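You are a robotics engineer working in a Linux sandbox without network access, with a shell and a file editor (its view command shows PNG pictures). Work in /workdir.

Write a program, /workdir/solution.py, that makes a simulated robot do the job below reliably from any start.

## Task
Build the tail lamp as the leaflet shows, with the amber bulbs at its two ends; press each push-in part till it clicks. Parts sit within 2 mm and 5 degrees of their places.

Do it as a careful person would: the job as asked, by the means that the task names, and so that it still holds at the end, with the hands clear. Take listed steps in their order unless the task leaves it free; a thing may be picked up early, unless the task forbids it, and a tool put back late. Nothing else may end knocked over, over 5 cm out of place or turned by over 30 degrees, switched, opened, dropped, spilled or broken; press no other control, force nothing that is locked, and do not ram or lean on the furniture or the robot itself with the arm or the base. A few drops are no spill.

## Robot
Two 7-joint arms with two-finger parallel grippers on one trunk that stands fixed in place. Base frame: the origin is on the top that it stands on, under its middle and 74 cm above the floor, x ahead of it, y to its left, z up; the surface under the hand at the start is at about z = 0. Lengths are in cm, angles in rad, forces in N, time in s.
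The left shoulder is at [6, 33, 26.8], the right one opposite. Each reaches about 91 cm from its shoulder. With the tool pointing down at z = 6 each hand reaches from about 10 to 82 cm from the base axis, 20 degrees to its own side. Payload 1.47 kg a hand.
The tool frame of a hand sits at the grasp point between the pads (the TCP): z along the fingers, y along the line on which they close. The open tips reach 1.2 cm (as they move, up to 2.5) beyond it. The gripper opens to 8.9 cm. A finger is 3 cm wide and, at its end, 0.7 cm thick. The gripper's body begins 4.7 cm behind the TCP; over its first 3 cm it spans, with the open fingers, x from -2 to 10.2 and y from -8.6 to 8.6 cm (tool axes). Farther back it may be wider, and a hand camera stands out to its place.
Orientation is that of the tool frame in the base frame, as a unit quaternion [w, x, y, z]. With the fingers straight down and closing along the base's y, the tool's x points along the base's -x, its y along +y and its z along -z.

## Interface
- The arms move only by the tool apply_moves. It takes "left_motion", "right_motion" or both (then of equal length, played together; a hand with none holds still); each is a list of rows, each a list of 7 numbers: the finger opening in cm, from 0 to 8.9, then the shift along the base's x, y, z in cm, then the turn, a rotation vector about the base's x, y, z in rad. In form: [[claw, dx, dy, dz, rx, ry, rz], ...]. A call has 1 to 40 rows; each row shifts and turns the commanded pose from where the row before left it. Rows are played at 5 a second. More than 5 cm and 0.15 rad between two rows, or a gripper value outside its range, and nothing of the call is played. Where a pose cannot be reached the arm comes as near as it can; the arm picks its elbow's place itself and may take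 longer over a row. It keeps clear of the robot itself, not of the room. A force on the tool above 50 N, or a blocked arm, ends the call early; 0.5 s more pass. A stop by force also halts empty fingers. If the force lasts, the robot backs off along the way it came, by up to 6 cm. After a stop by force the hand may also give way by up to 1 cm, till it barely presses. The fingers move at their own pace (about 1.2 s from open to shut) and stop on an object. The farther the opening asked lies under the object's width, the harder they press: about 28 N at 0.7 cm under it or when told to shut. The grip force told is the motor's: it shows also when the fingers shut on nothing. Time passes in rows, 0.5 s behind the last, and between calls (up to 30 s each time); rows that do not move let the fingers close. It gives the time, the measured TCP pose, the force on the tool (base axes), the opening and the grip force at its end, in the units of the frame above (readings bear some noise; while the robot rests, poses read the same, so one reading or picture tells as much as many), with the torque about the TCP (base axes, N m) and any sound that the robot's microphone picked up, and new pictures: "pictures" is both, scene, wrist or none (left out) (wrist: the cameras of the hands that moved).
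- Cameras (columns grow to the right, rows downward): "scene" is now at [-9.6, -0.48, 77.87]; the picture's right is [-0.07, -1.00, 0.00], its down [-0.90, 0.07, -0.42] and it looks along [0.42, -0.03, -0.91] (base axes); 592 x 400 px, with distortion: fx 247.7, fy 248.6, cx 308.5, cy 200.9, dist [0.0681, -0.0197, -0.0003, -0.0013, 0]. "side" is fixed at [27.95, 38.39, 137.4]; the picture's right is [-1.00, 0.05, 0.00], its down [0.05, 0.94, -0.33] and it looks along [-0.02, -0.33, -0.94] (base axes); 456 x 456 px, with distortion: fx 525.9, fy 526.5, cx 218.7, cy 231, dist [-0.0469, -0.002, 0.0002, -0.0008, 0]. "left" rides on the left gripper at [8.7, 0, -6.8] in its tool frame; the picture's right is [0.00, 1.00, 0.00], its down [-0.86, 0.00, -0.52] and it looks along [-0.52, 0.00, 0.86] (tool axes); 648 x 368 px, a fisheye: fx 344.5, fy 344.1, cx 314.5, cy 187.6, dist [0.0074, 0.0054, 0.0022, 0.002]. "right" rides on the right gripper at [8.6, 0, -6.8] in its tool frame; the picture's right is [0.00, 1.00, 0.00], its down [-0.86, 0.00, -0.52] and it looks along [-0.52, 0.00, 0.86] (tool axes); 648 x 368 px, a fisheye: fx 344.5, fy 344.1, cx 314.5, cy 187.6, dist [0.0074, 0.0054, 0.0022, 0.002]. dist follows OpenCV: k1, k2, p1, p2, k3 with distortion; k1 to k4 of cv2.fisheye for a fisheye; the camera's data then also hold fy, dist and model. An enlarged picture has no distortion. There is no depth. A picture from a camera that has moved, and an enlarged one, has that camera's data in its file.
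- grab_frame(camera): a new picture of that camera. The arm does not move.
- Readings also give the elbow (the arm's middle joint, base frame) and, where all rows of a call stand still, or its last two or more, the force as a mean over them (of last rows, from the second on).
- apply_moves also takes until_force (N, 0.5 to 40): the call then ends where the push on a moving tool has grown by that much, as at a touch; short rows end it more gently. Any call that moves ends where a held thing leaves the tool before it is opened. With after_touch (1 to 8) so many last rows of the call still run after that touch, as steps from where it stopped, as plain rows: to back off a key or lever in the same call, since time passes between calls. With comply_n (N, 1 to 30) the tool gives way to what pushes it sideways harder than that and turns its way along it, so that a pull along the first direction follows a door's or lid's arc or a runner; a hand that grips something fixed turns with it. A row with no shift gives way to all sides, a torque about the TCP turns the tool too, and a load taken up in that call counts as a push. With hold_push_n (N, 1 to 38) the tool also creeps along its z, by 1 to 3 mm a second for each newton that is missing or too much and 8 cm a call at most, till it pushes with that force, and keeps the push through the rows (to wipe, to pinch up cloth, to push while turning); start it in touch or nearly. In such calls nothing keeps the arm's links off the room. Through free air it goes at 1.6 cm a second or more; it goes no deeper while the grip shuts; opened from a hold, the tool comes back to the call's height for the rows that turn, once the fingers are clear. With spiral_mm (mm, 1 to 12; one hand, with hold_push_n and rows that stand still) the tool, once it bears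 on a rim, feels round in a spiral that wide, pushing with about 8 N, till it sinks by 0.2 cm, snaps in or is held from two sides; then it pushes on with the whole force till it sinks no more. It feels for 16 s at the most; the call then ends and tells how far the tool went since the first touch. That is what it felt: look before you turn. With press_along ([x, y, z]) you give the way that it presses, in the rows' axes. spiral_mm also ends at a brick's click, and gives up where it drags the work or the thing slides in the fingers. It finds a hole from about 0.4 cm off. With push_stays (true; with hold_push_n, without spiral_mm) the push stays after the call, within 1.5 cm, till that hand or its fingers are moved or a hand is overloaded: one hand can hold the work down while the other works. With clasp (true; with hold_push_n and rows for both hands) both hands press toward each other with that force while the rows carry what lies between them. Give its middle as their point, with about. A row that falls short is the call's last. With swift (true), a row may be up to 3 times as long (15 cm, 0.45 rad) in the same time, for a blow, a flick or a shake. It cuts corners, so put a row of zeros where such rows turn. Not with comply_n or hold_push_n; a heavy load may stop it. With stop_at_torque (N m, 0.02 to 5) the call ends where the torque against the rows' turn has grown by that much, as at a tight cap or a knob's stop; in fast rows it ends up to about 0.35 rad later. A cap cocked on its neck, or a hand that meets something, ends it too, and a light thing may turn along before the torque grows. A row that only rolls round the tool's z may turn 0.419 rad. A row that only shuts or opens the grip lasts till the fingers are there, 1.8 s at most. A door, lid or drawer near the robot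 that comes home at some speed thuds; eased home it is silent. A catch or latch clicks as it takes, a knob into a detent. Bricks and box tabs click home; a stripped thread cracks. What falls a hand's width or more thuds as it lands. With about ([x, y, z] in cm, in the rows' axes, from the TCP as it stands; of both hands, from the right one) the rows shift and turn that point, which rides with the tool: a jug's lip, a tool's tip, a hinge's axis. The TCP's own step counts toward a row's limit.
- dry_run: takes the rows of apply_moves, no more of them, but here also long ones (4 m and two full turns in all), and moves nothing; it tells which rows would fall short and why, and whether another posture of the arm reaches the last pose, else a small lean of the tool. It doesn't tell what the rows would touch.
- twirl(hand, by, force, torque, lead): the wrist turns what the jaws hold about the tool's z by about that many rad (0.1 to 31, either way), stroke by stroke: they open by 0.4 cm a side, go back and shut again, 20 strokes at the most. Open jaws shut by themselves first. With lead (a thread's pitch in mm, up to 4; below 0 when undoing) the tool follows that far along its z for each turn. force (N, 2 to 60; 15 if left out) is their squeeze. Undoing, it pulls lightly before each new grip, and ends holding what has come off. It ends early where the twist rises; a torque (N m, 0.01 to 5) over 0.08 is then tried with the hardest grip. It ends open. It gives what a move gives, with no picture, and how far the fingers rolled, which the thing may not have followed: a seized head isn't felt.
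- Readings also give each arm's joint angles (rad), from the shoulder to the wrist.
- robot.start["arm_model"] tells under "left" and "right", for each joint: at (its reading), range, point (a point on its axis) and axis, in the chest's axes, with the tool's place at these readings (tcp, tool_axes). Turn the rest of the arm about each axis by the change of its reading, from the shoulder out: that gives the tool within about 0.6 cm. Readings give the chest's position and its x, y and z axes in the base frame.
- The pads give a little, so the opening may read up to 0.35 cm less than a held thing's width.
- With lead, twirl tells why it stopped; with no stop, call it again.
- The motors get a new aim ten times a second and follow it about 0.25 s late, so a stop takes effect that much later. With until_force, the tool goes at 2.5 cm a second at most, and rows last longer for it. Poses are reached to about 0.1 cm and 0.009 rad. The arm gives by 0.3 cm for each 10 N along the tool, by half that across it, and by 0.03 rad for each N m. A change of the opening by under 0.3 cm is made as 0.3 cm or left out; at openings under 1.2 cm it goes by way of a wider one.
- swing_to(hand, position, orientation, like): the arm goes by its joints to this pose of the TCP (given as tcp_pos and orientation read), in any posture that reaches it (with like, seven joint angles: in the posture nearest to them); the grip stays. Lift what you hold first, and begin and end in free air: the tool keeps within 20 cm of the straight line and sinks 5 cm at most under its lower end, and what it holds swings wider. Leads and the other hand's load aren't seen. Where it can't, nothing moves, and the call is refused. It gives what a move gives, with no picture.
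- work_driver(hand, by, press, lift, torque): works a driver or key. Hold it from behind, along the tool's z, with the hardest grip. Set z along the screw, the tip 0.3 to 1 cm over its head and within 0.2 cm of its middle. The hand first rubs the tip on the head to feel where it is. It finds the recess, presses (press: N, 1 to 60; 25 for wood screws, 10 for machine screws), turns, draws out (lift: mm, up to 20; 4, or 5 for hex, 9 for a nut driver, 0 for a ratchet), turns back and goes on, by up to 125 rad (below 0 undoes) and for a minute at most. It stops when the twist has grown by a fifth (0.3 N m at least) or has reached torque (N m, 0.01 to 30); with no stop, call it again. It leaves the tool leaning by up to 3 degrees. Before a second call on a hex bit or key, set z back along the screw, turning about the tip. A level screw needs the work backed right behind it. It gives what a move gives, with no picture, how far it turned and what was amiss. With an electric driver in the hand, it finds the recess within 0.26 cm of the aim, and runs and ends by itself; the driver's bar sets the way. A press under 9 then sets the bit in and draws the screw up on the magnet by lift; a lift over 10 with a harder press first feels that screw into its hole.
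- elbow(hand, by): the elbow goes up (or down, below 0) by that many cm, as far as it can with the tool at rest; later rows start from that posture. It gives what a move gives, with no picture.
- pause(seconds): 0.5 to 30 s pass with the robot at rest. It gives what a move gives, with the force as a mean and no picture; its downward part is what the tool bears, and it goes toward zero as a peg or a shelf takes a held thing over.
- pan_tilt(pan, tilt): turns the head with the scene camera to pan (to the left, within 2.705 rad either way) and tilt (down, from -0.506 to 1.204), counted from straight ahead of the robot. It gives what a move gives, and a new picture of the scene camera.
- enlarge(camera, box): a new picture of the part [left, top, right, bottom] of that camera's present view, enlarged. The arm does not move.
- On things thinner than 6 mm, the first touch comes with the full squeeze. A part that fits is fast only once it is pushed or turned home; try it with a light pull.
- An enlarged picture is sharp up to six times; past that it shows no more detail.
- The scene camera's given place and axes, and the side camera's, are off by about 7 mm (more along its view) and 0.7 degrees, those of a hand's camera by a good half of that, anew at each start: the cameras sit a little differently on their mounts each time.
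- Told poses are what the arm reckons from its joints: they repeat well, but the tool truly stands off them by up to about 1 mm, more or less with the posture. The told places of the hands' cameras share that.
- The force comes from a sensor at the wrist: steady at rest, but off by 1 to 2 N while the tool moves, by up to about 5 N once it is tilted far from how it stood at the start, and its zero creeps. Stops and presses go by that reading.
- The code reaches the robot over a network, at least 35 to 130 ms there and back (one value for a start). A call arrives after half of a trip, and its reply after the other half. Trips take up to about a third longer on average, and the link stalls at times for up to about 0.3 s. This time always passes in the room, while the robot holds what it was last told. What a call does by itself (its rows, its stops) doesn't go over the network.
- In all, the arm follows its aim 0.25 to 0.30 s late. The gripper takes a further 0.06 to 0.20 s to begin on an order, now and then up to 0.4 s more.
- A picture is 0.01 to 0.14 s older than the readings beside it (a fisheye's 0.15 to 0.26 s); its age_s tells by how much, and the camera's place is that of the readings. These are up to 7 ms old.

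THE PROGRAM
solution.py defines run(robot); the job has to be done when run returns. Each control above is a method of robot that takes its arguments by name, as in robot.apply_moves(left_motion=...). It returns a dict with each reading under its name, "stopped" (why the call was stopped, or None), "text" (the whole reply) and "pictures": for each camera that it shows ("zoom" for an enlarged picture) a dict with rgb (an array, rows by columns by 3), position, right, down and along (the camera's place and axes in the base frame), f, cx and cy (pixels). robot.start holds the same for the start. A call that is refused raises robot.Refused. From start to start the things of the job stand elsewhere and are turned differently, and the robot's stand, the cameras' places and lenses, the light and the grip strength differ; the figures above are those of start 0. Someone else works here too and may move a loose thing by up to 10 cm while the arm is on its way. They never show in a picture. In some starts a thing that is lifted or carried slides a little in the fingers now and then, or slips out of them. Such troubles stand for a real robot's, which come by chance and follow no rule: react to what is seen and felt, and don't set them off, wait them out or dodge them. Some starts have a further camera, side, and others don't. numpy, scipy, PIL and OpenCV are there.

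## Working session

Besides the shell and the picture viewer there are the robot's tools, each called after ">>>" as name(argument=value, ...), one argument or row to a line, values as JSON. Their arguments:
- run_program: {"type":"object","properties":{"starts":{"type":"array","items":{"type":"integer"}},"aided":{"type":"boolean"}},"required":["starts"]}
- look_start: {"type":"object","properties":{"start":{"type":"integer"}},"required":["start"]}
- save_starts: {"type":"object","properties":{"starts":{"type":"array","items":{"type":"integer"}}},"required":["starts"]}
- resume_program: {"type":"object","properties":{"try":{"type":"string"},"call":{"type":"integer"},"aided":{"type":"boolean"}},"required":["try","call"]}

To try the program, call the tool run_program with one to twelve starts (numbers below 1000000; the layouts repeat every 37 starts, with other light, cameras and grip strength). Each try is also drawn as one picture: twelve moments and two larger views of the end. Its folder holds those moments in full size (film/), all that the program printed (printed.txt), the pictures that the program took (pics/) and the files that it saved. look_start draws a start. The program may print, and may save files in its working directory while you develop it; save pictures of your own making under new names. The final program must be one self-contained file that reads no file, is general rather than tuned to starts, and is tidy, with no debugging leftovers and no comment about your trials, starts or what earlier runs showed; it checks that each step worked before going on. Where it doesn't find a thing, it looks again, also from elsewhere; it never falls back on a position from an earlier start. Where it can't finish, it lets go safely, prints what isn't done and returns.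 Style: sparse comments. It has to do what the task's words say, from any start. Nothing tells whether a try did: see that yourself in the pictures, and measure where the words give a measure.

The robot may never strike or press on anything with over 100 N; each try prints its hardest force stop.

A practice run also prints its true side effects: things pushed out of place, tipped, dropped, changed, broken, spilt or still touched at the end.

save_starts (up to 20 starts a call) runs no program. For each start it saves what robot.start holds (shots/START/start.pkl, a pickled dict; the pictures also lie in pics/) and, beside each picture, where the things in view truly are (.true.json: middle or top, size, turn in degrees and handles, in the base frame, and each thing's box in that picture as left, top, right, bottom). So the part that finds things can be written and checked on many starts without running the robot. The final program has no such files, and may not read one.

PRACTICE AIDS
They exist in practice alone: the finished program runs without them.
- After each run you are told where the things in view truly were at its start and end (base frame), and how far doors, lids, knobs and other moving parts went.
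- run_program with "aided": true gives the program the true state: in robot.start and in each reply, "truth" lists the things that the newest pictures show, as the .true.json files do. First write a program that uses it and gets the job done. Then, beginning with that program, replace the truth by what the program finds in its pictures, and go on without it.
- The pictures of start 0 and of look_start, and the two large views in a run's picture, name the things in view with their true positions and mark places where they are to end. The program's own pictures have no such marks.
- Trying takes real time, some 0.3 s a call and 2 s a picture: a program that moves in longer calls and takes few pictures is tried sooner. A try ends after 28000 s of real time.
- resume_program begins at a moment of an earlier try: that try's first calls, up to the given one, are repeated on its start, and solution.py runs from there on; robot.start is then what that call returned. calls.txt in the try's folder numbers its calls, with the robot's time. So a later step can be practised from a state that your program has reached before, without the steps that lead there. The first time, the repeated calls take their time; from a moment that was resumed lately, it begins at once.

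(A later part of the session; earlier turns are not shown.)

```bash
cd /workdir && cat src/e_arm.py src/d_parts.py
```

```text
# ---------------------------------------------------------------- moving

class Trouble(Exception):
    """A step did not go as planned; it may be tried again. Round the place, if one is given, things are not as they were seen."""

    def __init__(self, text, place=None):
        super().__init__(text)
        self.place = None if place is None else place * (1, 1, 0) + Z


class NoWay(Trouble):
    """The arm cannot get to a posture from where it is."""


def steps(a, b, step, most):
    whole = np.r_[b[:3, 3] - a[:3, 3], rotvec(b[:3, :3] @ a[:3, :3].T)]
    n = int(np.clip(np.ceil(max(norm(whole[:3]) / step, norm(whole[3:]) / 0.1)), 1, most))
    return [whole / n] * n


class Arm:
    def __init__(self, cell, side):
        self.cell, self.side = cell, side
        self.claw = OPEN
        self.mount = np.eye(4)
        self.offset, self.told = np.zeros(3), np.eye(4)
        self.white = np.zeros(3)
        self.part, self.span = None, 0.0
        self.bent = np.zeros(3)
        self.goal, self.shunned = None, []

    def read(self, name):
        return np.array(self.cell.state[f"{self.side}_{name}"], float)

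    @property
    def joints(self):
        return self.read("joint angles")

    @property
    def width(self):
        return float(self.read("gripper_width"))

    @property
    def squeezing(self):
        return self.read("grip_force") > 1.2

    @property
    def tool(self):
        w, x, y, z = self.read("orientation")
        return pose(self.read("tcp_pos") + self.offset, Rotation.from_quat([x, y, z, w]).as_matrix())

    @property
    def aim(self):
        """The pose from which the next rows count."""
        told = shifted(self.told, self.offset)
        error = difference(told, self.tool)
        return told if norm(error[:3]) < 0.16 and norm(error[3:]) < 0.03 else self.tool

    @property
    def other(self):
        return next(arm for arm in self.cell.arms.values() if arm is not self)

    @property
    def tips(self):
        """The outermost points of the fingers and of what they hold."""
        tips = oblong(1.6, self.claw / 2 + 1.2, 2.5)
        if self.part:
            corners = self.part.kind.shape.corners
            tips = np.vstack([tips, move(self.part.pose, block(*corners.max(0)[:2], 0, corners[:, 2].max()))])
        return tips

    def above(self, T, more=0.0):
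        """The pose over T at which the hand may travel."""
        return shifted(T, uphill(T[:3, 3]) * max(self.cell.floor + 0.6 + more - move(T, self.tips)[:, 2].min(), 0))

    def gaps(self, q, travel=False, beside=WAITING):
        """For each posture, its gaps to the room, the things on the table, the robot and the other arm; the fingers count only as they travel."""
        room, floor, frames, sizes = self.cell.room, self.cell.floor, links(self.side, q), BALLS[:, 5]
        places, guards = balls(frames), balls(frames, GUARD)
        under = floor if travel else self.cell.skyline(places, sizes) * (LINK < 3)
        to_head = np.hypot(places[:, LINK < 2, 0] + 4, places[:, LINK < 2, 1]) - 14
        to_shoulder = norm(guards - SHOULDER[self.other.side] + (0, 5, 2)) - 9
        to_robot = np.minimum(gap_to_robot(guards, 0), to_shoulder) - GUARD[:, 4] - 0.6 * travel
        to_other = norm(places[:, :, None] - balls(links(self.other.side, beside))[0]) - sizes[:, None] - sizes - 2 - travel
        gaps = [room.gap(places, BALLS[:, 4]), places[..., 2] - sizes - under, to_head, to_robot, to_other.min(2)]
        if travel:
            tips = balls(frames, np.insert(self.tips, 0, 3, axis=1))
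            gaps += [room.gap(tips, 1.0), gap_to_robot(tips, 0), tips[..., 2] - floor]
        return np.stack([gap.min(1) for gap in gaps], 1)

    def strain(self, q, margin):
        """How awkward each posture is: near a joint's end, elbow low, wrist twisted, or near something."""
        ends = np.minimum(q - LOWEST, HIGHEST - q)
        elbow = links(self.side, q)[0][:, 1, 2]
        twisted = np.maximum(np.abs(q[:, [0, 2, 4]]) - 1.0, 0).sum(1)
        gap = np.minimum(self.gaps(q).min(1), 3)
        barred = (gap < margin) | (ends.min(1) < 0.04 * margin)
        return 8 * np.maximum(0.3 - ends, 0).sum(1) + 0.15 * np.maximum(45 - elbow, 0) + twisted + 0.5 * (3 - gap) + 99 * barred

    def posture(self, *poses, margin=0.0):
        """The best posture at the first pose from which the arm can slide on through the others, and its cost."""
        q = postures(self.side, poses[0])
        if not len(q):
            return None, np.inf
        cost, before = self.strain(q, margin), q
        for T in poses[1:]:
            after = postures(self.side, T)
            if not len(after):
                return None, np.inf
            steps = norm((before[:, None] - after) * (0.5, 1, 0.5, 1, 1, 1, 1))
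            nearest = steps.argmin(1)
            cost = np.maximum(cost, self.strain(after, margin)[nearest]) + 8 * np.maximum(steps.min(1) - 0.35, 0)
            before = after[nearest]
        best = (cost + 0.35 * norm((q - self.joints) * (1, 1, 1, 1, 1, 1, 0.3))).argmin()
        return (q[best], cost[best]) if cost[best] < 50 else (None, np.inf)

    def leg(self, a, b, least):
        """Stops on the straight way between two postures, so close that the tool keeps near its line; None if that way is not free."""
        t = np.linspace(0, 1, int(8 + 7 * np.abs(b - a).max()))[:, None]
        q = a + (b - a) * t
        if (self.gaps(q, True, self.other.joints) < least).any():
            return None
        tcp = links(self.side, q)[0][:, 3]
        if norm(tcp - tcp[0] - (tcp[-1] - tcp[0]) * t).max() < 16 and tcp[:, 2].min() > min(tcp[0, 2], tcp[-1, 2]) - 3.5:
            return [b]
        return [a + (b - a) * k / 3 for k in (1, 2, 3)]

    def lifted(self, q, height):
        """A posture near q with the tool at least that high."""
        for _ in range(3):
            z = links(self.side, q + np.vstack([np.zeros(7), 0.01 * np.eye(7)]))[0][:, 3, 2]
            slope = (z[1:] - z[0]) / 0.01
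            q = np.clip(q + slope * max(height - z[0], 0) / (slope @ slope), LOWEST, HIGHEST - 0.06)
        return q

    def detours(self, start, goal):
        """Lists of stops between two postures: lifted, and drawn ever more toward a raised posture."""
        height = links(self.side, [start, goal])[0][:, 3, 2].min() + 5
        for pull, shares, raised in product((0, 0.1, 0.2, 0.35, 0.6, 1), ((0.5,), (0.2, 0.5, 0.8), (0, 0.5, 1)), (REACHING, WAITING)):
            yield [self.lifted(q + pull * (raised - q) * (np.arange(7) < 6), height) for q in start + np.outer(shares, goal - start)]

    def explore(self, start, goal, least):
        """Stops of a free way, found by growing a tree of short steps from each end."""
        trees = [[start]], [[goal]]
        for k in range(1500):
            own, other = trees[k % 2], trees[1 - k % 2]
            target = self.cell.random.uniform(LOWEST + 0.06, HIGHEST - 0.06)
            path = own[norm(np.array([p[-1] for p in own]) - target).argmin()]
            q = path[-1] + (target - path[-1]) * min(self.cell.random.uniform(0.2, 1.2) / norm(target - path[-1]), 1)
            if self.leg(path[-1], q, least):
                own.append(path + [q])
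                rest = other[norm(np.array([p[-1] for p in other]) - q).argmin()]
                if self.leg(q, rest[-1], least):
                    yield (own[-1] + rest[::-1])[::1 - 2 * (k % 2)][1:-1]

    def route(self, goal):
        """A free way to the goal, with as few stops as may be."""
        start = self.joints
        least = np.minimum(self.gaps([start, goal], True, self.other.joints).min(0) - 0.2, 0.3)
        for stops in chain([[]], self.detours(start, goal), self.explore(start, goal, least)):
            stops = [start, *stops, goal]
            if all(self.leg(a, b, least) for a, b in zip(stops, stops[1:])):
                for k in range(len(stops) - 2, 0, -1):
                    if self.leg(stops[k - 1], stops[k + 1], least):
                        stops.pop(k)
                return [q for a, b in zip(stops, stops[1:]) for q in self.leg(a, b, least)]
        raise NoWay("there is no free way for the arm")

    def swing(self, q):
        """Goes to a posture. A stretch that the robot refuses is halved, and a short one is done in rows."""
        if q is None:
            raise Trouble("a pose is out of reach")
        stops, refusals = self.route(q), 0
        while stops:
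            origins, axes = links(self.side, stops[0])
            T = pose(origins[0, 3], axes[0, 3])
            x, y, z, w = Rotation.from_matrix(T[:3, :3]).as_quat().tolist()
            try:
                self.cell.call("swing_to", hand=self.side, position=(T[:3, 3] - self.offset).tolist(),
                               orientation=[w, x, y, z], like=stops[0].tolist())
                self.told = shifted(T, -self.offset)
            except self.cell.robot.Refused:
                refusals += 1
                if refusals > 16:
                    raise NoWay("the arm found no way") from None
                if np.abs(stops[0] - self.joints).max() > 0.3:
                    stops.insert(0, (stops[0] + self.joints) / 2)
                    continue
                self.rows(steps(self.aim, T, 1.5, 20) + [REST])
            if self.cell.state["stopped"]:
                raise Trouble(f"the arm stopped: {self.cell.state['stopped']}")
            stops.pop(0)
            astray = norm(links(self.side, self.joints)[0] - origins).max() > 6 and (stops or self.gaps(self.joints).min() < 0)
            if astray or norm((self.tool - T)[:3, 3]) > 1.5:
                raise NoWay("the arm did not get where it should")

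    def motion(self, rows):
        return {f"{self.side}_motion": [[float(self.claw), *map(float, row)] for row in rows]}

    def rows(self, rows, **options):
        aim, whole = self.aim, np.sum(rows, axis=0)
        self.told = pose(aim[:3, 3] + whole[:3] - self.offset, turn(whole[3:]) @ aim[:3, :3])
        return self.cell.call("apply_moves", **self.motion(rows), **options)

    def hover(self, T, way=Z, slow=0.0):
        """Goes to the height for travel over the way to T."""
        self.goal = T
        self.rise()
        choices = (self.posture(self.above(shifted(T, way * slow), more), T)[0] for more in (0, 1.5, 3))
        self.swing(next((q for q in choices if q is not None), None))

    def descend(self, T, slow, way=Z, pace=0.15):
        """Comes down to T, over the last stretch slowly and against that way; tells how far short of T it met something."""
        start = shifted(T, way * slow)
        over = shifted(start, uphill(start[:3, 3]) * max(self.aim[2, 3] - start[2, 3], 0))
        rows = steps(self.aim, over, 0.5, 3) + steps(over, start, 0.5, 15) + [REST] + steps(start, T, pace, 20) + [REST]
        if "meet the robot" in self.cell.robot.dry_run(**self.motion(rows))["text"]:
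            raise Trouble("the hand would meet the robot")
        stopped = self.rows(rows, until_force=3.5)["stopped"]
        short = (self.tool - T)[:3, 3]
        if not stopped and norm(short) > 0.35:
            raise Trouble("the arm falls short")
        if short @ way > slow + 0.3:
            raise Trouble("the hand met something on its way down", T[:3, 3])
        return short @ way if stopped else 0.0

    def push(self, force, **options):
        """Presses downward, and tells whether it kept that up. The arm stays bent by the push till it rises."""
        stages = (0.55 * force, force) if force > 25 else (force,)
        stopped = any(self.rows([REST] * 7, hold_push_n=stage, press_along=[0, 0, -1], **options)["stopped"] for stage in stages)
        inward = unit((SHOULDER[self.side] - self.tool[:3, 3]) * (1, 1, 0))
        self.bent = np.zeros(3) if stopped else -0.048 * force * Z + 0.024 * max(force - 5, 0) * inward * ("comply_n" in options)
        return not stopped

    def grip(self, opening):
        if abs(opening - self.claw) > 0.05:
            self.claw = float(np.clip(opening, 0, OPEN))
            self.rows([REST] * 2)

    def release(self, by=0.6):
        part, self.part = self.part, None
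        self.grip(self.span + by)
        return Part(part.kind, self.tool @ part.pose)

    def rise(self):
        height = self.above(self.aim)[2, 3] - self.aim[2, 3]
        if height > 0.3:
            up, bent, self.bent = uphill(self.aim[:3, 3]), self.bent, np.zeros(3)
            slow = [np.r_[0.25 * up - bent * (k == 0), 0, 0, 0] for k in range(4)]
            self.rows(slow + steps(pose(), pose(up * max(height - 1, 0)), 1.5, 30) + [REST])

    def park(self):
        if np.abs(self.joints - WAITING)[:6].max() > 0.15:
            self.rise()
            self.swing(np.r_[WAITING[:6], np.clip(self.joints[6], -2.5, 2.5)])


# ---------------------------------------------------------------- the parts (origin: the middle of the foot; z up when fitted)

class Kind:
    """One sort of part.

    colours and marks are shapes, each with the cue that it shows: the first find the part, the second tell
    its twins apart (poses with one outline). body is what the fingers take: half sizes along x and y (one
    radius if round), bottom and top; stem is the same for one that stands on its head. entry is the height of
    the foot where it meets the mouth of its seat. rests are the slopes at which it may be put down, and flips
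    the poses upside down that look much like it. pitch is the best lean of the fingers to its axis, slant the
    greatest (in degrees) with which it is fitted, bite the least depth of a grasp, and force what it takes to click."""

    def __init__(self, name, side, shape, colours, body, seats, entry, marks=(), twins=(), rests=(0,),
                 squeeze=0.8, pitch=0.0, slant=50, force=30, stem=None, flips=(), bite=0.3):
        self.name, self.side, self.shape, self.colours, self.marks, self.twins = name, side, shape, colours, list(marks), twins
        self.half, self.low, self.top = np.resize(body[:-2], 2), body[-2], body[-1]
        self.round, self.stem, self.flips, self.bite = len(body) == 3, stem, flips, bite
        self.seats, self.depth = [pose(seat) for seat in seats], entry - seats[0][2]
        self.rests, self.squeeze, self.pitch, self.slant, self.force = rests, squeeze, pitch, slant, force
        self.height = shape.corners[:, 2].max()
        self.looks = colours + [(shape, None)]
        self.swell = 0.012 / self.half.min()


def spins(n):
    return [pose(R=turn(Z * yaw)) for yaw in np.arange(n) * TAU / 2 / n]


def cup_kind():
    bowl, rim = lathe((1.5, 0), (2.4, 0.9), (2.4, 1.8)), lathe((2.4, 1.77), (2.4, 1.8))
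    shape = Shape([bowl], [ring(2.4, 1.8), ring(2.27, 1.8), ring(1.27, 0.3)], clear=1)
    return Kind("reflector cup", "left", shape, [(Shape([bowl]), grey), (Shape([rim], hidden=[bowl - 0.05 * Z]), grey)],
                (2.4, 0.9, 1.8), [(x, 0, FLOOR) for x in SOCKETS], 3.8, rests=(0, 0.7, 1.25, 1.7))


def bulb_kind(name, cue, wedge, r, top, filament, seats, entry):
    neck = wedge[2]
    dome = [(r * np.cos(a), top - r * (1 - np.sin(a))) for a in np.linspace(0, 1.5, 7)]
    bulb, base = lathe((0.81 * r, neck), (r, neck + 0.43 * r), *dome, n=32), block(*wedge[:2], 0, neck, r=0.04)
    (x0, z0), (x1, z1), (_, z2) = filament
    thread = wire([(x0, 0, z0), (x1, 0, z1), (0, 0, z2), (-x1, 0, z1), (-x0, 0, z0)], 0.021)
    stub = lathe((wedge[0] * 0.7, 0), (wedge[0] * 0.7, neck), n=12)
    colours = [(Shape([bulb, stub] if cue is glass else [bulb]), cue)]
    marks = [(Shape([base], [oblong(*wedge, r=0.04)], clear=1), None), (Shape(thread, clear=4), shade)]
    return Kind(name, "left", Shape([bulb], hidden=[base], clear=2), colours, (r, neck + 0.43 * r, top - 0.87 * r),
                seats, entry, marks, spins(36), (0, TAU / 4), slant=10, force=21, flips=[pose(Z * (neck + top), DOWN)])


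def lens_kind(name, cue, hx, hy, top, ribs, seats):
    r = 0.27
    box = np.vstack([oblong(hx, hy, 0, r=0.5)] + [oblong(hx - inset, hy - inset, top - r + r * np.sin(a), r=0.5 - inset)
                                                  for a in np.linspace(0, TAU / 4, 4) for inset in [r - r * np.cos(a)]])
    bars = [block(0.15, hy - 0.55, top - 0.4, top - 0.3, x) for x in (np.arange(ribs) - (ribs - 1) / 2) * 0.6]
    size, middle = np.array([hx, hy, top / 2]), pose((0, 0, top / 2))
    turns = [R for R in Rotation.create_group("O").as_matrix() if np.abs(np.abs(R) @ size - size).max() < 0.35]
    twins = [middle @ pose(R=R) @ inv(middle) for R in turns if R[:, 0].sum() > 0]
    return Kind(name, "right", Shape([box]), [(Shape([box]), cue)], (hx, hy, 0.2, top - 0.4), seats, RIM,
                [(Shape(bars, clear=ribs), light)], twins, rests=(0, TAU / 4))


def reflector_kind():
    pin, disc = lathe((0.3, 0), (0.35, 0.1), (0.35, 1.0), n=16), lathe((1.59, 1.0), (1.59, 1.77))
    face = lathe((1.5, 1.77), (1.5, 1.81), (0.7, 1.94))
    colours = [(Shape([face], hidden=[disc, pin]), red), (Shape([disc, pin], hidden=[face]), black)]
    return Kind("round reflector", "right", Shape([disc, face, pin]), colours, (1.59, 1.0, 1.77),
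                [(s * PIN_X, LEDGE_Y, 1.8) for s in (-1, 1)], FLOOR, rests=(0.65, 1.25, 1.7))


def stud_kind(name, cue, stem, neck, head, top, bore, bevel, foot, entry, **handling):
    solids = [lathe((head - bevel, neck), (head, neck + bevel), (head, top - bevel), (head - bevel, top), n=32),
              lathe((stem - 0.06, 0), (stem, 0.08), (stem, neck), n=24)]
    shape = Shape(solids, [ring(head - bevel, top), ring(bore, top - bevel / 2), ring(bore, 0)])
    return Kind(name, "left", shape, [(Shape(solids), cue)], (head, neck + bevel, top - bevel),
                [(s * TAB_X, 0, foot) for s in (-1, 1)], entry, stem=([stem], 0.05, neck - 0.12), **handling)


def relay_kind():
    base, can = lathe((1.43, 1.02), (1.43, 1.52)), lathe((1.385, 1.52), (1.385, 4.07), (1.235, 4.22))
    blades = [block(0.05, 0.3, 0, 1.02, x) for x in (-0.6, 0.6)]
    colours = [(Shape([can], hidden=[base]), blue), (Shape([base], hidden=[can]), black)]
    return Kind("relay", "right", Shape([can, base], [ring(1.235, 4.22), ring(1.43, 1.02)], blades), colours, (1.39, 1.52, 4.07),
                [(0, RELAY_Y, 2.38)], 3.29, [(Shape(blades, hidden=[base, can]), brass)], spins(36), (0, TAU / 4),
                pitch=-0.55, slant=30)


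LARGE = ((0.66, 0.2, 0.9), 0.98, 3.8, ((0.19, 0.9), (0.39, 2.48), (0, 2.62)))
SMALL = ((0.41, 0.11, 0.7), 0.56, 2.5, ((0.11, 0.7), (0.22, 1.68), (0, 1.78)))
CUP, REFLECTOR, RELAY = cup_kind(), reflector_kind(), relay_kind()
AMBER = bulb_kind("amber bulb", amber, *LARGE, [(x, 0, 2.9) for x in SOCKETS[::3]], 3.8)
CLEAR = bulb_kind("clear bulb", glass, *LARGE, [(x, 0, 2.9) for x in SOCKETS[1:3]], 3.8)
SMALL_BULB = bulb_kind("small bulb", glass, *SMALL, [(0, LEDGE_Y, 2.9)], 3.6)
INDICATOR = lens_kind("indicator lens", grey, 2.9, 2.9, 4.5, 8, [(x, 0, 2.85) for x in SOCKETS[::3]])
RED_LENS = lens_kind("red lens", red, 5.7, 2.9, 4.5, 17, [(0, 0, 2.85)])
SMALL_LENS = lens_kind("small lens", grey, 2.1, 1.3, 3.2, 5, [(0, LEDGE_Y, 2.85)])
GROMMET = stud_kind("grommet", black, 0.66, 0.93, 1.1, 1.85, 0.43, 0.13, 1.45, TAB_TOP, rests=(0, 1.17, 1.75), squeeze=0.45, bite=0.5)
COLLAR = stud_kind("steel collar", zinc, 0.4, 1.7, 0.8, 2.21, 0.28, 0.02, 1.6, 3.3, rests=(0, 1.33, 1.85))
BULBS = (AMBER, CLEAR, SMALL_BULB)
LEAFLET_ORDER = (CUP, *BULBS, INDICATOR, RED_LENS, SMALL_LENS, REFLECTOR, GROMMET, COLLAR, RELAY)
PLAINEST_FIRST = (RED_LENS, RELAY, AMBER, CUP, REFLECTOR, COLLAR, GROMMET, INDICATOR, SMALL_LENS, CLEAR, SMALL_BULB)


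class Part:
    def __init__(self, kind, T, score=1.0):
        self.kind, self.pose, self.score, self.tries = kind, T, score, 0

    @property
    def middle(self):
        return move(self.pose, self.kind.shape.middle)

    @property
    def top(self):
        return (self.kind.shape.corners @ self.pose[2, :3]).max() + self.pose[2, 3]

    @property
    def yaw(self):
        """Of a held part: the turn about its axis that brings the fingers' line onto y."""
        return np.arctan2(self.pose[1, 0], self.pose[1, 1])

    @property
    def thing(self):
        return self.kind.shape, self.pose

    def overlaps(self, other):
        return any(s.depth(move(inv(a.pose), b.middle[None]))[0] > -0.6 * min(b.kind.half.min(), 1.0)
                   for a, b in ((self, other), (other, self)) for s in a.kind.shape.solids)
```

```bash
cd /workdir && cat src/b_kin.py src/d_lamp.py; cat /tmp/tray.py; cat dev/ed.py dev/go_on.py
```

```text
# ---------------------------------------------------------------- the arms and the room

SHOULDER = {"left": np.array([6, 33, 26.8]), "right": np.array([6, -33, 26.8])}
SIGNS = {"left": np.array([-1, 1, -1, 1, -1, 1, -1.0]), "right": np.ones(7)}
UPPER, FORE, WRIST, HAND = np.array([[5.25, 0, 29.3], [-7.75, 0, 34.25], [-7.6, 0, 9.7], [0, 0, 14.98]])
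LOWEST = np.array([-2.1, -1.4, -2.1, 0.1, -2.0, -0.4, -3.05])
HIGHEST = np.array([2.1, 1.7, 2.1, 3.02, 2.0, 2.45, 3.05])
WAITING = np.array([0, -0.6, 0, 1.6, 0, 2.14, 0])
REACHING = np.array([0, -0.1, 0, 1.8, 0, 1.44, 0])
FLANGE = np.diag([-1.0, -1, 1])
DOWN = np.diag([-1.0, 1, -1])
CAMERA = pose((8.66, 0, -6.78), turn(Y * -0.544) @ turn(Z * TAU / 4))
OPEN = 8.9
# Balls that cover an arm: link, place on it, radius toward the walls, radius toward the table and the other arm.
BALLS = np.array([
    (0, 0, 0, 10, 10.5, 5), (0, 0, 0, 20, 10, 5), (0, 5.25, 0, 29.3, 12, 8),
    (1, -7.75, 0, 8, 11, 7), (1, -7.75, 0, 17, 7.5, 5), (1, -7.75, 0, 26, 8, 5),
    (2, 0, 0, 0, 9, 6), (2, -7.6, 0, 0, 7, 5), (2, -7.6, 0, 7, 4.5, 4.2),
    (3, 0, 0, -13, 4.5, 4.2), (3, 0, 2.2, -8.5, 3.8, 3.6), (3, 0, -2.2, -8.5, 3.8, 3.6),
    (3, 0, 6, -4.5, 2.6, 2.2), (3, 0, -6, -4.5, 2.6, 2.2), (3, -4, 0, -8.8, 2.6, 2.4), (3, -4, 0, -11.2, 2.6, 2.4),
    (3, 9.3, 0, -7.8, 2.6, 2.4), (3, 5.8, 0, -10.7, 2, 1.8)])
LINK = BALLS[:, 0].astype(int)
# Balls by which the robot keeps clear of itself: on the wrist and hand (link, place, radius), and fixed (place, radius).
GUARD = np.array([
    (2, 0, 0, 0, 5), (2, -7.6, 0, 0, 5), (2, -7.6, 0, 7, 4.2), (3, 0, 0, -13, 4.2), (3, 0, 0, -9, 3.9), (3, -2.1, 0, -10, 3.8),
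    (3, 0, 5.7, -5.8, 1.3), (3, 0, -5.7, -5.8, 1.3), (3, 8.6, 0, -8.4, 2.2), (3, 5.8, 0, -10.7, 1.8)])
FEET = np.array([(7.65, 33, 5.8, 7.8), (7.65, -33, 5.8, 7.8), (0.5, 0, 3.75, 5.7)])
BODY = np.vstack([FEET, [(x, y, z, r) for y in (33, -33) for x, z, r in ((7.1, 15, 6.4), (6, 21, 6.5), (6, 27, 8.3))]])


def spin(axis, angles):
    c, s = np.cos(angles), np.sin(angles)
    R = np.zeros(np.shape(angles) + (3, 3))
    i, j = (axis + 1) % 3, (axis + 2) % 3
    R[..., axis, axis], R[..., i, i], R[..., j, j], R[..., j, i], R[..., i, j] = 1, c, c, s, -s
    return R


def links(side, q):
    """Origins and axes of the upper arm, forearm, wrist and tool for each row of joint angles."""
    q = np.atleast_2d(q) * SIGNS[side]
    upper = spin(2, q[:, 0]) @ spin(1, q[:, 1]) @ spin(2, q[:, 2])
    fore = upper @ spin(1, q[:, 3])
    wrist = fore @ spin(2, q[:, 4]) @ spin(1, q[:, 5])
    tool = wrist @ spin(2, q[:, 6]) @ FLANGE
    steps = np.stack([0 * upper[:, 0] + SHOULDER[side], upper @ UPPER, fore @ FORE, wrist @ WRIST + tool @ HAND], 1)
    return steps.cumsum(1), np.stack([upper, fore, wrist, tool], 1)


def balls(frames, table=BALLS):
    (origins, axes), link = frames, table[:, 0].astype(int)
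    return origins[:, link] + np.einsum("nbij,bj->nbi", axes[:, link], table[:, 1:4])


def gap_to_robot(points, radius):
    x, y, z = np.moveaxis(points, -1, 0)
    trunk = np.hypot(x + 0.12 * z, y) - np.where(z > 62, 9, 3.3)
    return np.minimum(trunk, (norm(points[..., None, :] - BODY[:, :3]) - BODY[:, 3]).min(-1)) - radius


def uphill(places):
    """The way up from these places, for each cm of height: it leans away from the robot's bulging feet."""
    out = (places[..., None, :] - FEET[:, :3]) * (1, 1, 0)
    return Z + (unit(out) * np.clip((FEET[:, 3] + 3.7 - norm(out)) / 7, 0, 0.5)[..., None]).sum(-2)


def postures(side, T, n=120):
    """All joint angles that put the tool at T, one family for each angle of the last joint."""
    q7 = np.linspace(-2.95, 2.95, n)
    wrist = T[:3, :3] @ FLANGE @ spin(2, -q7)
    reach = T[:3, 3] - T[:3, :3] @ HAND - wrist @ WRIST - SHOULDER[side]
    bend = ((reach ** 2).sum(1) - UPPER @ UPPER - FORE @ FORE) / (2 * norm(UPPER) * norm(FORE))
    q4 = np.arccos(np.clip(bend, -1, 1)) + np.arctan2(UPPER[0], UPPER[2]) - np.arctan2(FORE[0], FORE[2])
    in_fore, in_wrist = spin(1, -q4) @ UPPER + FORE, np.einsum("nji,nj->ni", wrist, reach)
    sine = -in_wrist[:, 1] / np.minimum(in_fore[:, 0], -1e-6)
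    valid = (np.abs(bend) < 1) & (np.abs(sine) < 1)
    found = []
    for q5 in (np.arcsin(np.clip(sine, -1, 1)), wrap(np.pi - np.arcsin(np.clip(sine, -1, 1)))):
        q6 = wrap(np.arctan2(in_fore[:, 0] * np.cos(q5), in_fore[:, 2]) - np.arctan2(in_wrist[:, 0], in_wrist[:, 2]))
        R = wrist @ spin(1, -q6) @ spin(2, -q5) @ spin(1, -q4)
        for s in (1, -1):
            shoulder = (np.arctan2(s * R[:, 1, 2], s * R[:, 0, 2]), s * np.arccos(np.clip(R[:, 2, 2], -1, 1)),
                        np.arctan2(s * R[:, 2, 1], -s * R[:, 2, 0]))
            found.append(np.stack([*shoulder, q4, q5, q6, q7], 1)[valid])
    q = np.vstack(found) * SIGNS[side]
    return q[((q > LOWEST + 0.06) & (q < HIGHEST - 0.06)).all(1)]


class Room:
    """What the arms must keep off: the table, two walls and the leaflet."""

    def __init__(self):
        self.right, self.back, self.left = -52.0, 66.0, 54.0
        self.leaflet, self.half = pose((49, 5, 0)), 35.0

    def gap(self, points, radius):
        x, y, z = np.moveaxis(points, -1, 0)
        behind, aside, _ = np.moveaxis(move(inv(self.leaflet), points), -1, 0)
        outside = np.stack([z * 0.515 - behind * 0.857, np.abs(aside) - self.half, z - 26])
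        leaflet = np.where(outside.max(0) > 0, norm(np.moveaxis(np.maximum(outside, 0), 0, -1)), outside.max(0))
        shelf = np.maximum(self.left + 2 - y, z - 16)
        return np.min([y - self.right, self.back - x, leaflet, shelf, z], axis=0) - radius


# ---------------------------------------------------------------- the housing (origin: on the table, under its middle)

SOCKETS = (-9.3, -2.75, 2.75, 9.3)
FLOOR, RIM, LEDGE_Y, RELAY_Y, TAB_X, TAB_TOP, PIN_X = 2.8, 3.38, -5.3, 5.5, 14.3, 2.39, 5.8


def housing_shape():
    solids = [lathe((1.1, FLOOR), (1.1, 3.7), (1.02, 3.8), x=x, n=24) for x in SOCKETS]
    solids += [lathe((0.755, FLOOR), (0.755, 3.5), (0.675, 3.6), y=LEDGE_Y, n=24), block(1.7, 1.7, 2.1, 3.29, y=RELAY_Y),
               np.vstack([block(15.98, 7.79, 0.25, 0.85), block(15.73, 7.54, 0, 1.1)]),
               block(15.9, 1.49, 1.1, TAB_TOP), block(8.19, 2.1, 1.1, FLOOR, y=-5.09)]
    curves = [oblong(0.735, 0.27, 3.8, x) for x in SOCKETS]
    curves += [oblong(0.48, 0.18, 3.6, y=LEDGE_Y), oblong(1.7, 1.7, 3.29, y=RELAY_Y), oblong(5.75, 2.96, RIM),
               oblong(2.39, 1.59, RIM, y=LEDGE_Y), oblong(2.16, 1.35, RIM, y=LEDGE_Y)]
    for s in (-1, 1):
        curves += [ring(0.43, FLOOR, s * PIN_X, LEDGE_Y, 24), ring(0.705, TAB_TOP, s * TAB_X, 0, 24),
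                   oblong(0.13, 0.37, 3.29, s * 0.6, RELAY_Y), oblong(2.96, 2.96, RIM, s * SOCKETS[-1])]
    hidden = [block(12.5, 3.2, 1.1, FLOOR), block(1.7, 2.2, 1.1, 2.1, y=RELAY_Y - 0.5),
              block(2.39, 0.12, FLOOR, RIM, y=LEDGE_Y - 1.47), block(2.39, 0.12, FLOOR, RIM, y=LEDGE_Y + 1.47)]
    for s in (-1, 1):
        hidden += [block(12.5, 0.12, FLOOR, RIM, y=s * 3.08), block(0.12, 3.2, FLOOR, RIM, s * 12.38),
                   block(0.3, 3.2, FLOOR, RIM, s * 6.04), block(0.12, 1.59, FLOOR, RIM, s * 2.28, LEDGE_Y)]
    return Shape(solids, curves, hidden), Shape(solids[:6], (), hidden)


HOUSING, WHITE_PIECES = housing_shape()


def fingertip(opening):
    """How far the fingers reach beyond the TCP."""
    return 5.5 * np.sqrt(1 - ((opening / 2 - 0.9) / 5.5) ** 2) - 2.99


def finger_shape(opening):
    tip, solids = fingertip(opening), []
    for s in (-1, 1):
        for inner, outer, half, end, length, r in ((0, 0.7, 1.6, 0, 4, 0.5), (0.7, 1.2, 0.8, 0.7, 3.6, 0)):
            solids.append(block(half, length / 2, s * (opening / 2 + inner), s * (opening / 2 + outer), 0, tip - end - length / 2, r)[:, [0, 2, 1]])
        solids.append(np.vstack([oblong(1.5, 1.3, tip - 4, 0, s * (opening / 2 + 1.7)), oblong(1.5, 2.6, -6, 0, s * (opening / 4 + 3.6))]))
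    return Shape(solids)


def plan_of(view, image, middle, half, z, step):
    """The picture laid flat on the plane at that height; rows run along y and columns along x."""
    xs, ys = (middle[k] + np.arange(-half[k], half[k] + 1e-6, step) for k in (0, 1))
    grid = np.stack([*np.meshgrid(xs, ys), np.full((len(ys), len(xs)), z)], -1)
    pixels = view.project(grid)
    return grid, sample(image, pixels), view.sees(pixels)


def locate(view, layers, middle, span, yaws):
    """The pose on the table at which each layer's points (all at one height) fall best on its image, and how well."""
    step, best = 0.2, (0, None)
    n = int(max(norm(points[:, :2]).max() for _, points in layers) / step) + 1
    plans = [plan_of(view, image, middle, np.add(span, n * step), points[0, 2], step) for image, points in layers]
    maps = [blur(np.where(seen, plan, 0.4).astype(np.float32), 0.3 / step) for _, plan, seen in plans]
    for yaw in yaws:
        R = turn(Z * yaw)
        score = np.prod([sum(image[n + j:len(image) - n + j, n + i:image.shape[1] - n + i]
                             for i, j, _ in np.round(points @ R.T / step).astype(int)) / len(points)
                         for image, (_, points) in zip(maps, layers)], axis=0)
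        j, i = np.unravel_index(score.argmax(), score.shape)
        if score[j, i] > best[0]:
            best = (score[j, i], pose((*plans[0][0][n + j, n + i, :2], 0), R))
    return best


def spot_housing(view, middle, span, yaws):
    """Finds the bare housing by its white sockets on black."""
    _, tones, seen = plan_of(view, view.map(light), middle, np.add(span, 10), 3.6, 0.3)
    tones = view.map(light) - np.percentile(tones[seen], 5)
    sockets = np.array([(x, 0, 3.6) for x in SOCKETS] + [(0, LEDGE_Y, 3.6), (0, RELAY_Y, 3.6)])
    ground = np.array([(x, y, 3.6) for x in SOCKETS for y in (-2, 2)] + [(x, LEDGE_Y, 3.6) for x in (-6, -3, 3, 6)])
    bright = blur(ramp(tones, 0.7, 1.0), 0.5 * view.scale(np.r_[middle, 3.6]))
    plate = 0.5 + ramp(view.map(blue), 0, 0.2) / 2, np.array([(x, 6.3, 1.1) for x in (-7, -5, 5, 7)])
    score, T = locate(view, [(bright, sockets), (ramp(tones, 0.8, 0.5), ground), plate], middle, span, yaws)
    return T if score > 0.2 else None


def spot_plate(view, near):
    """Finds the housing, whatever it bears, by the blue plate that it lies on."""
    plate = ramp(view.map(blue), 0, 0.25)
    inside, outside = (along(oblong(15.98 + d, 7.79 + d, 1.0), 1.5)[0] for d in (-0.35, 0.4))
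    inside = inside[(np.abs(inside[:, 1]) > 4) & (np.abs(inside[:, 0]) > 9) | (inside[:, 1] > 7)]
    return locate(view, [(plate, inside), (1 - plate, outside)], near[:2, 3], (12, 12), heading(near) + np.arange(-0.6, 0.61, 0.025))


def measure_room(room, whole, near):
    """The walls stand where the table's green ends; the leaflet is a white line 42 cm long on it."""
    grid, plan, seen = plan_of(whole, whole.map(green), (45, 0), (45, 80), 0, 0.5)
    _, labels, stats, _ = cv2.connectedComponentsWithStats(((plan > 0.5) & seen).astype(np.uint8))
    table = (stats[labels, cv2.CC_STAT_AREA] > 1200) & (labels > 0)
    x, y = np.where(table, grid[..., 0], 0), np.where(table, grid[..., 1], 0)
    ahead, beside = (grid[0, :, 0] > 40) & (grid[0, :, 0] < 68), np.abs(np.abs(grid[:, 0, 1]) - 40) < 10
    room.right = min(room.right, np.percentile(y.min(0)[ahead], 30) + 1)
    room.left = np.clip(np.percentile(y.max(0)[ahead], 60), room.left, 62)
    room.back = max(room.back, np.percentile(x.max(1)[beside], 70) - 1)
    foot = [(0.5, y, 0) for y in np.linspace(-20.3, 20.3, 15)]
    before = [(-0.5, y, 0) for y in np.linspace(-20, 20, 15)] + [(0.4, y, 0) for y in (-23, -22.2, -21.8, 21.8, 22.2, 23)]
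    paper = near.map(grey) * ramp(near.map(light), 4.6, 4.9)
    score, T = locate(near, [(paper, np.array(foot)), (1 - paper, np.array(before))], (55, 0), (12, 25), np.arange(-0.3, 0.31, 0.015))
    if score > 0.4:
        room.leaflet, room.half = T, 21.5


def fixtures(room):
    stand = np.vstack([oblong(9, room.half, 0, 8.6), oblong(0.5, room.half, 26, 15.5)])
    column = Shape([lathe((7.0, 0), (7.0, 1.6), n=24), lathe((5.0, 0), (5.0, 22), n=24)])
    return [(Shape([stand]), room.leaflet), (Shape([lathe((5.2, 0), (5.2, 5.5), n=24), lathe((3.5, 0), (3.5, 30), n=16)]), pose()),
            *((column, pose(place * (1, 1, 0))) for place in SHOULDER.values())]


def calibrate(views, rough):
    """The hand camera's true place on its mount, and the housing's pose, from views all round the housing."""
    placed = []
    for view in views:
        T = spot_housing(view, rough[:2, 3], (4, 4), heading(rough) + np.arange(-0.12, 0.121, 0.015))
        if T is None:
            return None
        T = fit([view], [(WHITE_PIECES, light)], T, (0.5, 0.5, 0.8, 0.008, 0.008, 0.03), (0.7, 0.5, 0.3, 0.2))
        placed.append(fit([view], [(HOUSING, None)], T, (0.1, 0.1, 0.2, 0.008, 0.008, 0.005), (0.12, 0.1)))
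    spread = np.r_[0.5, 0.5, 0.5, 0.008, 0.008, 0.008, 2, 2, 0.01, 1e-4, 1e-4, 0.05, np.full(3 * len(views), 0.03)]

    def scene(x):
        cameras = [shifted(nudged(view.told, x[:6]), x[12 + 3 * k:15 + 3 * k]) for k, view in enumerate(views)]
        return cameras, nudged(rough, x[6:12])

    def errors(x):
        cameras, T = scene(x)
        return np.concatenate([m.errors(T, camera) for m, camera in zip(matches, cameras)])

    matches, x = [Match(view, HOUSING, T, 0.1) for view, T in zip(views, placed)], np.zeros(len(spread))
    for reach in (200, 40, 8, 2):
        for m in matches:
            m.reach = reach
        x = solve(errors, matches, spread, x)
    for reach in (0.12, 0.08):
        cameras, T = scene(x)
        for view, camera in zip(views, cameras):
            view.pose = camera
        matches = [Match(view, HOUSING, T, reach) for view in views]
        x = solve(errors, matches, spread, x)
    return nudged(np.eye(4), x[:6]), scene(x)[1]


def refit_housing(views, T, place):
    """The housing's pose as these views show it round a place on it, and how well they do."""
    looks, about, found = [(HOUSING, None)], T @ pose(place), []
    for reaches in ((0.15, 0.1, 0.07), (0.6, 0.35, 0.15, 0.07)):
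        near = fit(views, looks, T, (0.3, 0.3, 0.03, 0.002, 0.002, 0.015), reaches, about)
        found.append((near, agreement(views, looks, near)))
    return max(found, key=lambda f: f[1])
exec(open('/workdir/dev/chain.py').read())
relief,r2,r3=pickle.load(open('/tmp/rel130.pkl','rb'))
r3[patch_of(np.array([30,30]),np.array([32,34]))[0]]=.9
r3[patch_of(np.array([24.3,26]),np.array([26,30]))[0]]=.9
POSTS=[(33.85,y,.72,1.2,2.05) for y in (23.7,28.7,33.7,38.7)]+[(27.85,y,.72,.72,2.8) for y in (23.7,28.7)]+[(27.9,y,1.0,1.0,2.0) for y in (33.65,38.65)]+[(40.85,23.7,.6,.95,1.85)]
true=np.minimum(r3,.9); stamp(true,[(Shape([block(a,b,0,h,x,y)]),pose()) for x,y,a,b,h in POSTS]+[(Shape([lathe((.9,0),(.9,1.3),x=40.8,y=y)]),pose()) for y in (31.2,38.2)])
def pts(kind):
    c=np.vstack([s.corners for s in kind.shape.solids]); rng=np.random.default_rng(0)
    out=[c]
    for s in kind.shape.solids:
        i=rng.integers(0,len(s.corners),(2,300)); out.append((s.corners[i[0]]+s.corners[i[1]])/2)
    return np.vstack(out)
def free(part,P):
    p=move(part.pose,P); return (p[:,2]-sample(true,cell_of(p))).min()>-0.03
def cases(kind,slope,n,seed=0):
    rng=np.random.default_rng(seed); P=pts(kind); out=[]
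    while len(out)<n:
        part=lying(kind,0,0,slope,0,.9); part.pose=pose((rng.uniform(25,38),rng.uniform(21.5,41),0),turn(Z*rng.uniform(0,TAU)))@part.pose
        if not free(part,P): continue
        if rng.random()<.6:
            way=unit(np.cross(part.pose[:3,2],Z))*rng.choice((-1,1))
            for _ in range(40):
                q=Part(kind,shifted(part.pose,.1*way))
                if not free(q,P): break
                part=q
            if part.middle[0]<24.5 or part.middle[1]>41.5 or part.middle[1]<21: continue
        out.append(part)
    return out
def takeable(part,terr,endwise,gap=.7):
    for turns,width,styles,costs in grasps(part,ALL_ROUND,endwise):
        for f in range(0,len(styles),300):
            if np.isfinite(terr.cost((part.pose@turns)[:,None]@styles[f:f+300],width,width+gap)).any(): return True
    return False
if __name__=='__main__' and 'tray.py' in sys.argv[0]:
  for kind,slope in ((AMBER,TAU/4),(SMALL_BULB,TAU/4),(COLLAR,1.33),(GROMMET,1.17)):
    cs=cases(kind,slope,30); t=time.time()
    for name,h in (('carved',r3),('true',true)):
        terr=Terrain(h); a=np.array([[takeable(p,terr,e,g) for g in (.7,.3) for e in (False,True)] for p in cs])
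        print(kind.name,name,'across %.2f +endwise %.2f | tight %.2f +endwise %.2f'%(a[:,0].mean(),a[:,:2].any(1).mean(),a[:,[0,2]].any(1).mean(),a.any(1).mean()),'%.0fs'%(time.time()-t),flush=True)
import os; os.chdir('/workdir')
def sub(path, old, new):
    s = open(path).read(); assert s.count(old) == 1, (path, old, s.count(old)); open(path, 'w').write(s.replace(old, new))
def between(path, a, b, new):
    s = open(path).read(); i = s.index(a); j = s.index(b, i); open(path, 'w').write(s[:i] + new + s[j:])
G, K, U, V, L, R, F, A, P, C, J, T = [f'src/{n}.py' for n in 'a_geom b_kin c_cues c_view d_lamp d_parts d_find e_arm f_plan g_cell h_job'.split()] + ['dev/trace.py']
_persist = Job.persist
def _go_on(self, step, tries):
    if tries < 12: return _persist(self, step, tries)
    if not _persist(self, step, 6): print('GAVE UP')
    return True
Job.persist = _go_on
```

```bash
cd /workdir && cat dev/lg.sh; head -c 2500 dev/trace.py | tail -c 1200 >/dev/null; grep -n "Trying\|GAVE" runs/027_start123/log.txt | cut -c1-150 | head -20; grep -l "rel130" /tmp/*.py; sed -n 1,200p dev/trace.py | cut -c1-170
```

```text
#!/bin/bash
# lg.sh run start from to [width] : log lines between two call numbers; swings hidden
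awk -v a=$3 -v b=$4 '/^  [0-9]/{n=$1} n>=a && n<=b' /workdir/runs/$(printf %03d $1)_start$2/log.txt | grep -v -E "${H:-^  [0-9]+ swing . +->}|^> sits|^< sits  = False|^> inspect|^< find \[|^> work_on|^< best_twin" | sed -E 's/ +/ /g; s/\[ /[/g; s/until_force=3.5//; s/apply //; s/ [0-9.]+s$//; s/-0\.( |\])/0\1/g; s/([0-9])\.( |\])/\1\2/g' | cut -c1-${5:-200}
725:## Trying again: the fingers missed the grommet.
781:## Trying again: the grommet is not where it was.
802:## Trying again: the grommet is not where it was.
823:## Trying again: the grommet is not where it was.
844:## Trying again: the grommet is not where it was.
858:## GAVE UP
866:## Trying again: the grommet is not where it was.
950:## Trying again: the steel collar does not find its seat.
1033:## Trying again: the fingers find no way to the steel collar.
1069:## GAVE UP
1169:## Trying again: the relay does not find its seat.
/tmp/rel.py
/tmp/tray.py


# ---- development trace (never part of the final program)
import os, sys, resource, pickle, time, traceback, builtins
cv2.setNumThreads(1)
np.set_printoptions(precision=2, suppress=True, linewidth=200)
_LOG = None; _N = [0]; _PICS = []; _T0 = time.time(); _ALL = []; _SW = []
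def _log(*a):
    builtins.print(*a, file=_LOG, flush=True)
def print(*a):
    _log('##', *a); _ALL.append(f'{_N[0]}:' + ' '.join(map(str, a)).replace('Trying again: ', ''))
def _p(T): return f'{T[:3,3]} t{np.degrees(tilt(T)):.0f} y{np.degrees(heading(T)):.0f}'
def _fmt(x):
    if isinstance(x, Part): return f'<{x.kind.name} {x.middle} t{np.degrees(tilt(x.pose)):.0f} y{np.degrees(heading(x.pose)):.0f} s{x.score:.2f}>'
    if isinstance(x, Kind): return x.name
    if isinstance(x, Arm): return x.side
    if isinstance(x, View): return f'V{getattr(x,"n","")}'
    if isinstance(x, np.ndarray): return '{' + _p(x) + '}' if x.shape == (4, 4) else str(x) if x.size < 8 else f'array{x.shape}'
    if isinstance(x, (list, tuple)): return '[' + ' '.join(_fmt(y) for y in x[:5]) + ']'
    if isinstance(x, float): return f'{x:.2f}'
    return str(x)[:40]
_call = Cell.call
def _traced(self, name, **k):
    _N[0] += 1
    q0 = self.arms[k['hand']].joints if 'hand' in k else None
    try: return _call(self, name, **k)
    except self.robot.Refused as e:
        _log(f'  {_N[0]} {name} REFUSED', str(e)[:200]); raise
    finally:
        side = k.get('hand') or ('left' if 'left_motion' in k else 'right' if 'right_motion' in k else None)
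        if name == 'swing_to': _SW.append((side, q0, k['like'], self.arms[side].joints, self.arms[side].other.joints))
        if not side and self.state['heard']: _log(f'  {_N[0]} {name} HEARD', self.state['heard'])
        if side:
            a = self.arms[side]; s = self.state
            o = ' '.join(f'{x}={y}' for x, y in k.items() if x in ('until_force', 'hold_push_n', 'spiral_mm'))
            d = np.sum(k[side + '_motion'], 0)[1:4] if name == 'apply_moves' else ''
            _log(f'  {_N[0]} {name[:5]} {side[0]} {d} {o} -> {a.tool[:3,3]} t{np.degrees(np.arccos(min(1,-a.tool[2,2]))):.0f} F{a.read("force")} w{a.width:.2f} g{a.read("
        if name == 'enlarge':
            _PICS.append(dict(n=_N[0], cam=k['camera'], tag='', pic={x: y for x, y in self.state['pictures']['zoom'].items() if x != 'rgb'}, truth=self.state.get('truth')
Cell.call = _traced
_picture = Cell.picture
def _tpicture(self, arm, target, radius):
    v = _picture(self, arm, target, radius); v.n = len(_PICS) - 1
    _PICS[-1].update(tag=sys._getframe(1).f_code.co_name + '/' + sys._getframe(2).f_code.co_name, mount=arm.mount, white=arm.white, tool=arm.tool, width=arm.width, housin
                     held=arm.part and (arm.part.kind.name, arm.part.pose, arm.part.score), fits=[])
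    return v
Cell.picture = _tpicture
def _wrap(owner, name, after=None):
    f = getattr(owner, name) if owner else globals()[name]
    def g(*a, **k):
        args = ' '.join(_fmt(x) for x in (a[1:] if owner else a[:2] if name == 'find' else a[:1] if name in ('find_held', 'refit_housing', 'best_twin') else a)); t = time
        if owner in (Job, Cell): _log(f'> {name} {args}')
        r = f(*a, **k)
        extra = after(a, r) if after else ''
        if r is not None or extra or owner not in (Job, Cell): _log(f'< {name}', '' if owner in (Job, Cell) else args, '=', _fmt(r), extra or '', f'{time.process_time() -
        return r
    setattr(owner, name, g) if owner else globals().__setitem__(name, g)
def _inspected(a, r):
    for v in r[1]: _PICS[v.n]['fits'].append((a[1].kind.name, a[1].pose))
    return _fmt(a[1])
def _surveyed(a, r):
    for p in _PICS[-4:]: p['fits'] = [(q.kind.name, q.pose) for q in a[0].loose]
    return '\n   ' + '\n   '.join(_fmt(p) for p in a[0].loose) + '\n   doubtful ' + ' '.join(_fmt(p) for p in a[0].doubtful)
def _held(a, r):
    _PICS[a[0].n]['fits'].append((r.kind.name, a[1].tool @ r.pose)); d = r.pose @ inv(a[1].part.pose)
    return f'moved {r.middle - a[1].part.middle} {rotvec(d[:3,:3])}'
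def _housed(a, r):
    for v in a[0]: _PICS[v.n]['fits'].append(('housing', r[0]))
    return f'moved {move(r[0], a[2]) - move(a[1], a[2])} {difference(a[1], r[0])[5]:.3f}'
for _n in ('pick', 'insert', 'press', 'restage', 'make_room', 'shove', 'put_aside', 'work_on', 'sits', 'set_down'): _wrap(Job, _n)
_wrap(Job, 'line_up')
_wrap(Cell, 'inspect', _inspected); _wrap(Cell, 'survey', _surveyed); _wrap(Cell, 'search'); _wrap(Cell, 'refind_housing')
_wrap(Planner, 'direct', lambda a, r: r and f'pitch {np.degrees(np.arcsin(-r[1][2,0])):.0f} tip {r[1][:3,3] + r[1][:3,2] * fingertip(r[2])} pick tilt {np.degrees(np.arcco
_wrap(None, 'find', lambda a, r: ' '.join(f'{p.raw[0]:.2f}/{p.raw[1]:.2f}' for p in r[:6])); _wrap(None, 'find_held', _held); _wrap(None, 'refit_housing', _housed); _wrap
_wrap(None, 'calibrate', lambda a, r: r and f'{difference(np.eye(4), r[0])} agree {[round(agreement([v], [(HOUSING, None)], r[1]), 2) for v in a[0]]}')
_run = run
def run(robot):
    global _LOG
    _LOG = open('log.txt', 'w')
    try: _run(robot)
    except Exception:
        _log(traceback.format_exc()); _ALL.append(traceback.format_exc()[-700:])
    finally:
        pickle.dump(_PICS, open('log.pkl', 'wb')); pickle.dump(_SW, open('swings.pkl', 'wb'))
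        builtins.print(f'{_N[0]} calls {len(_PICS)} pics {time.time() - _T0:.0f}s cpu {time.process_time():.0f}s {resource.getrusage(0).ru_maxrss >> 10}MB |', ' '.join(_A
```

```bash
cd /workdir && sh dev/lg.sh 27 114 246 263 230; cat /tmp/rl.py | head -40
```

```text
 246 l [0 0 0] -> [34.36 10.87 3.21] t28 F[1.8 -0.4 0.8] w1.95 g20 
 247 l [0 0 7.74] -> [34.33 10.84 10.89] t28 F[1.5 -0.3 0.7] w1.95 g20 
> set_down left {[24.28 -6.6 2.89] t120 y30}
 249 swing_to REFUSED it found no way there; nothing moved
 251 swing_to REFUSED it found no way there; nothing moved
 252 swing_to REFUSED it found no way there; nothing moved
 254 swing_to REFUSED it found no way there; nothing moved
 255 l [-1.03 -0.87 -0.71] -> [27.21 -4.26 12.1 ] t54 F[1.5 -0.9 2.7] w1.95 g19 
 256 swing_to REFUSED it found no way there; nothing moved
 257 swing_to REFUSED it found no way there; nothing moved
 258 l [-1.45 -1.17 -0.93] -> [27.2 -4.26 12.11] t54 F[1.5 -0.9 2.6] w1.95 g20 
## Trying again: the arm did not get where it should.
> put_aside left
> set_down left {[24.04 -5.61 2.87] t120 y30}
 259 swing_to REFUSED it found no way there; nothing moved
 260 swing_to REFUSED it found no way there; nothing moved
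 261 l [-1.6 -0.69 -0.97] -> [27.18 -4.26 12.09] t54 F[1.6 -0.9 2.9] w1.92 g20 
## Putting a part down: the arm did not get where it should.
 262 l [0 0 -3]  -> [27.17 -4.26 9.03] t54 F[1.5 -0.8 2.8] w1.92 g20 
 263 l [0 0 -3]  -> [27.14 -4.31 6.09] t54 F[1.5 -0.8 3 ] w1.92 g19 
exec(open('/workdir/dev/lv.py').read())
import re
def sets(name,runs=(26,27)):
    for run in runs:
        for d in sorted(glob.glob(f'runs/{run:03d}_start*')):
            st=int(d.split('start')[1]); R=Run(run,st)
            for l in open(d+'/log.txt'):
                m=re.match(r'< inspect +=? *\[\w+ \[(.*?)\]\] <'+name,l)
                if m:
                    vs=[R.view(int(x[1:])) for x in m[1].split()]
                    yield run,st,vs,vs[0].l['fits'][0][1]
if 'rl.py' in sys.argv[0]:
  k=KINDS[sys.argv[1]]
  for run,st,vs,T in sets(k.name):
    edge=[(k.shape,None)]
    out=[T,settle(vs,k,T).pose]
    out.append(fit(vs,k.looks,T,(0.2,0.2,0.2,0.05,0.05,0.05),(0.3,0.2,0.1,0.06),swell=k.swell))
    out.append(fit(vs,edge,T,(0.2,0.2,0.2,0.05,0.05,0.05),(0.3,0.2,0.1,0.06),swell=k.swell))
    print(st,' | '.join('t%.1f z%.2f a%.2f'%(np.degrees(tilt(U)),move(U,k.shape.middle)[2],agreement(vs,edge,U,.04)) for U in out),flush=True)
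```

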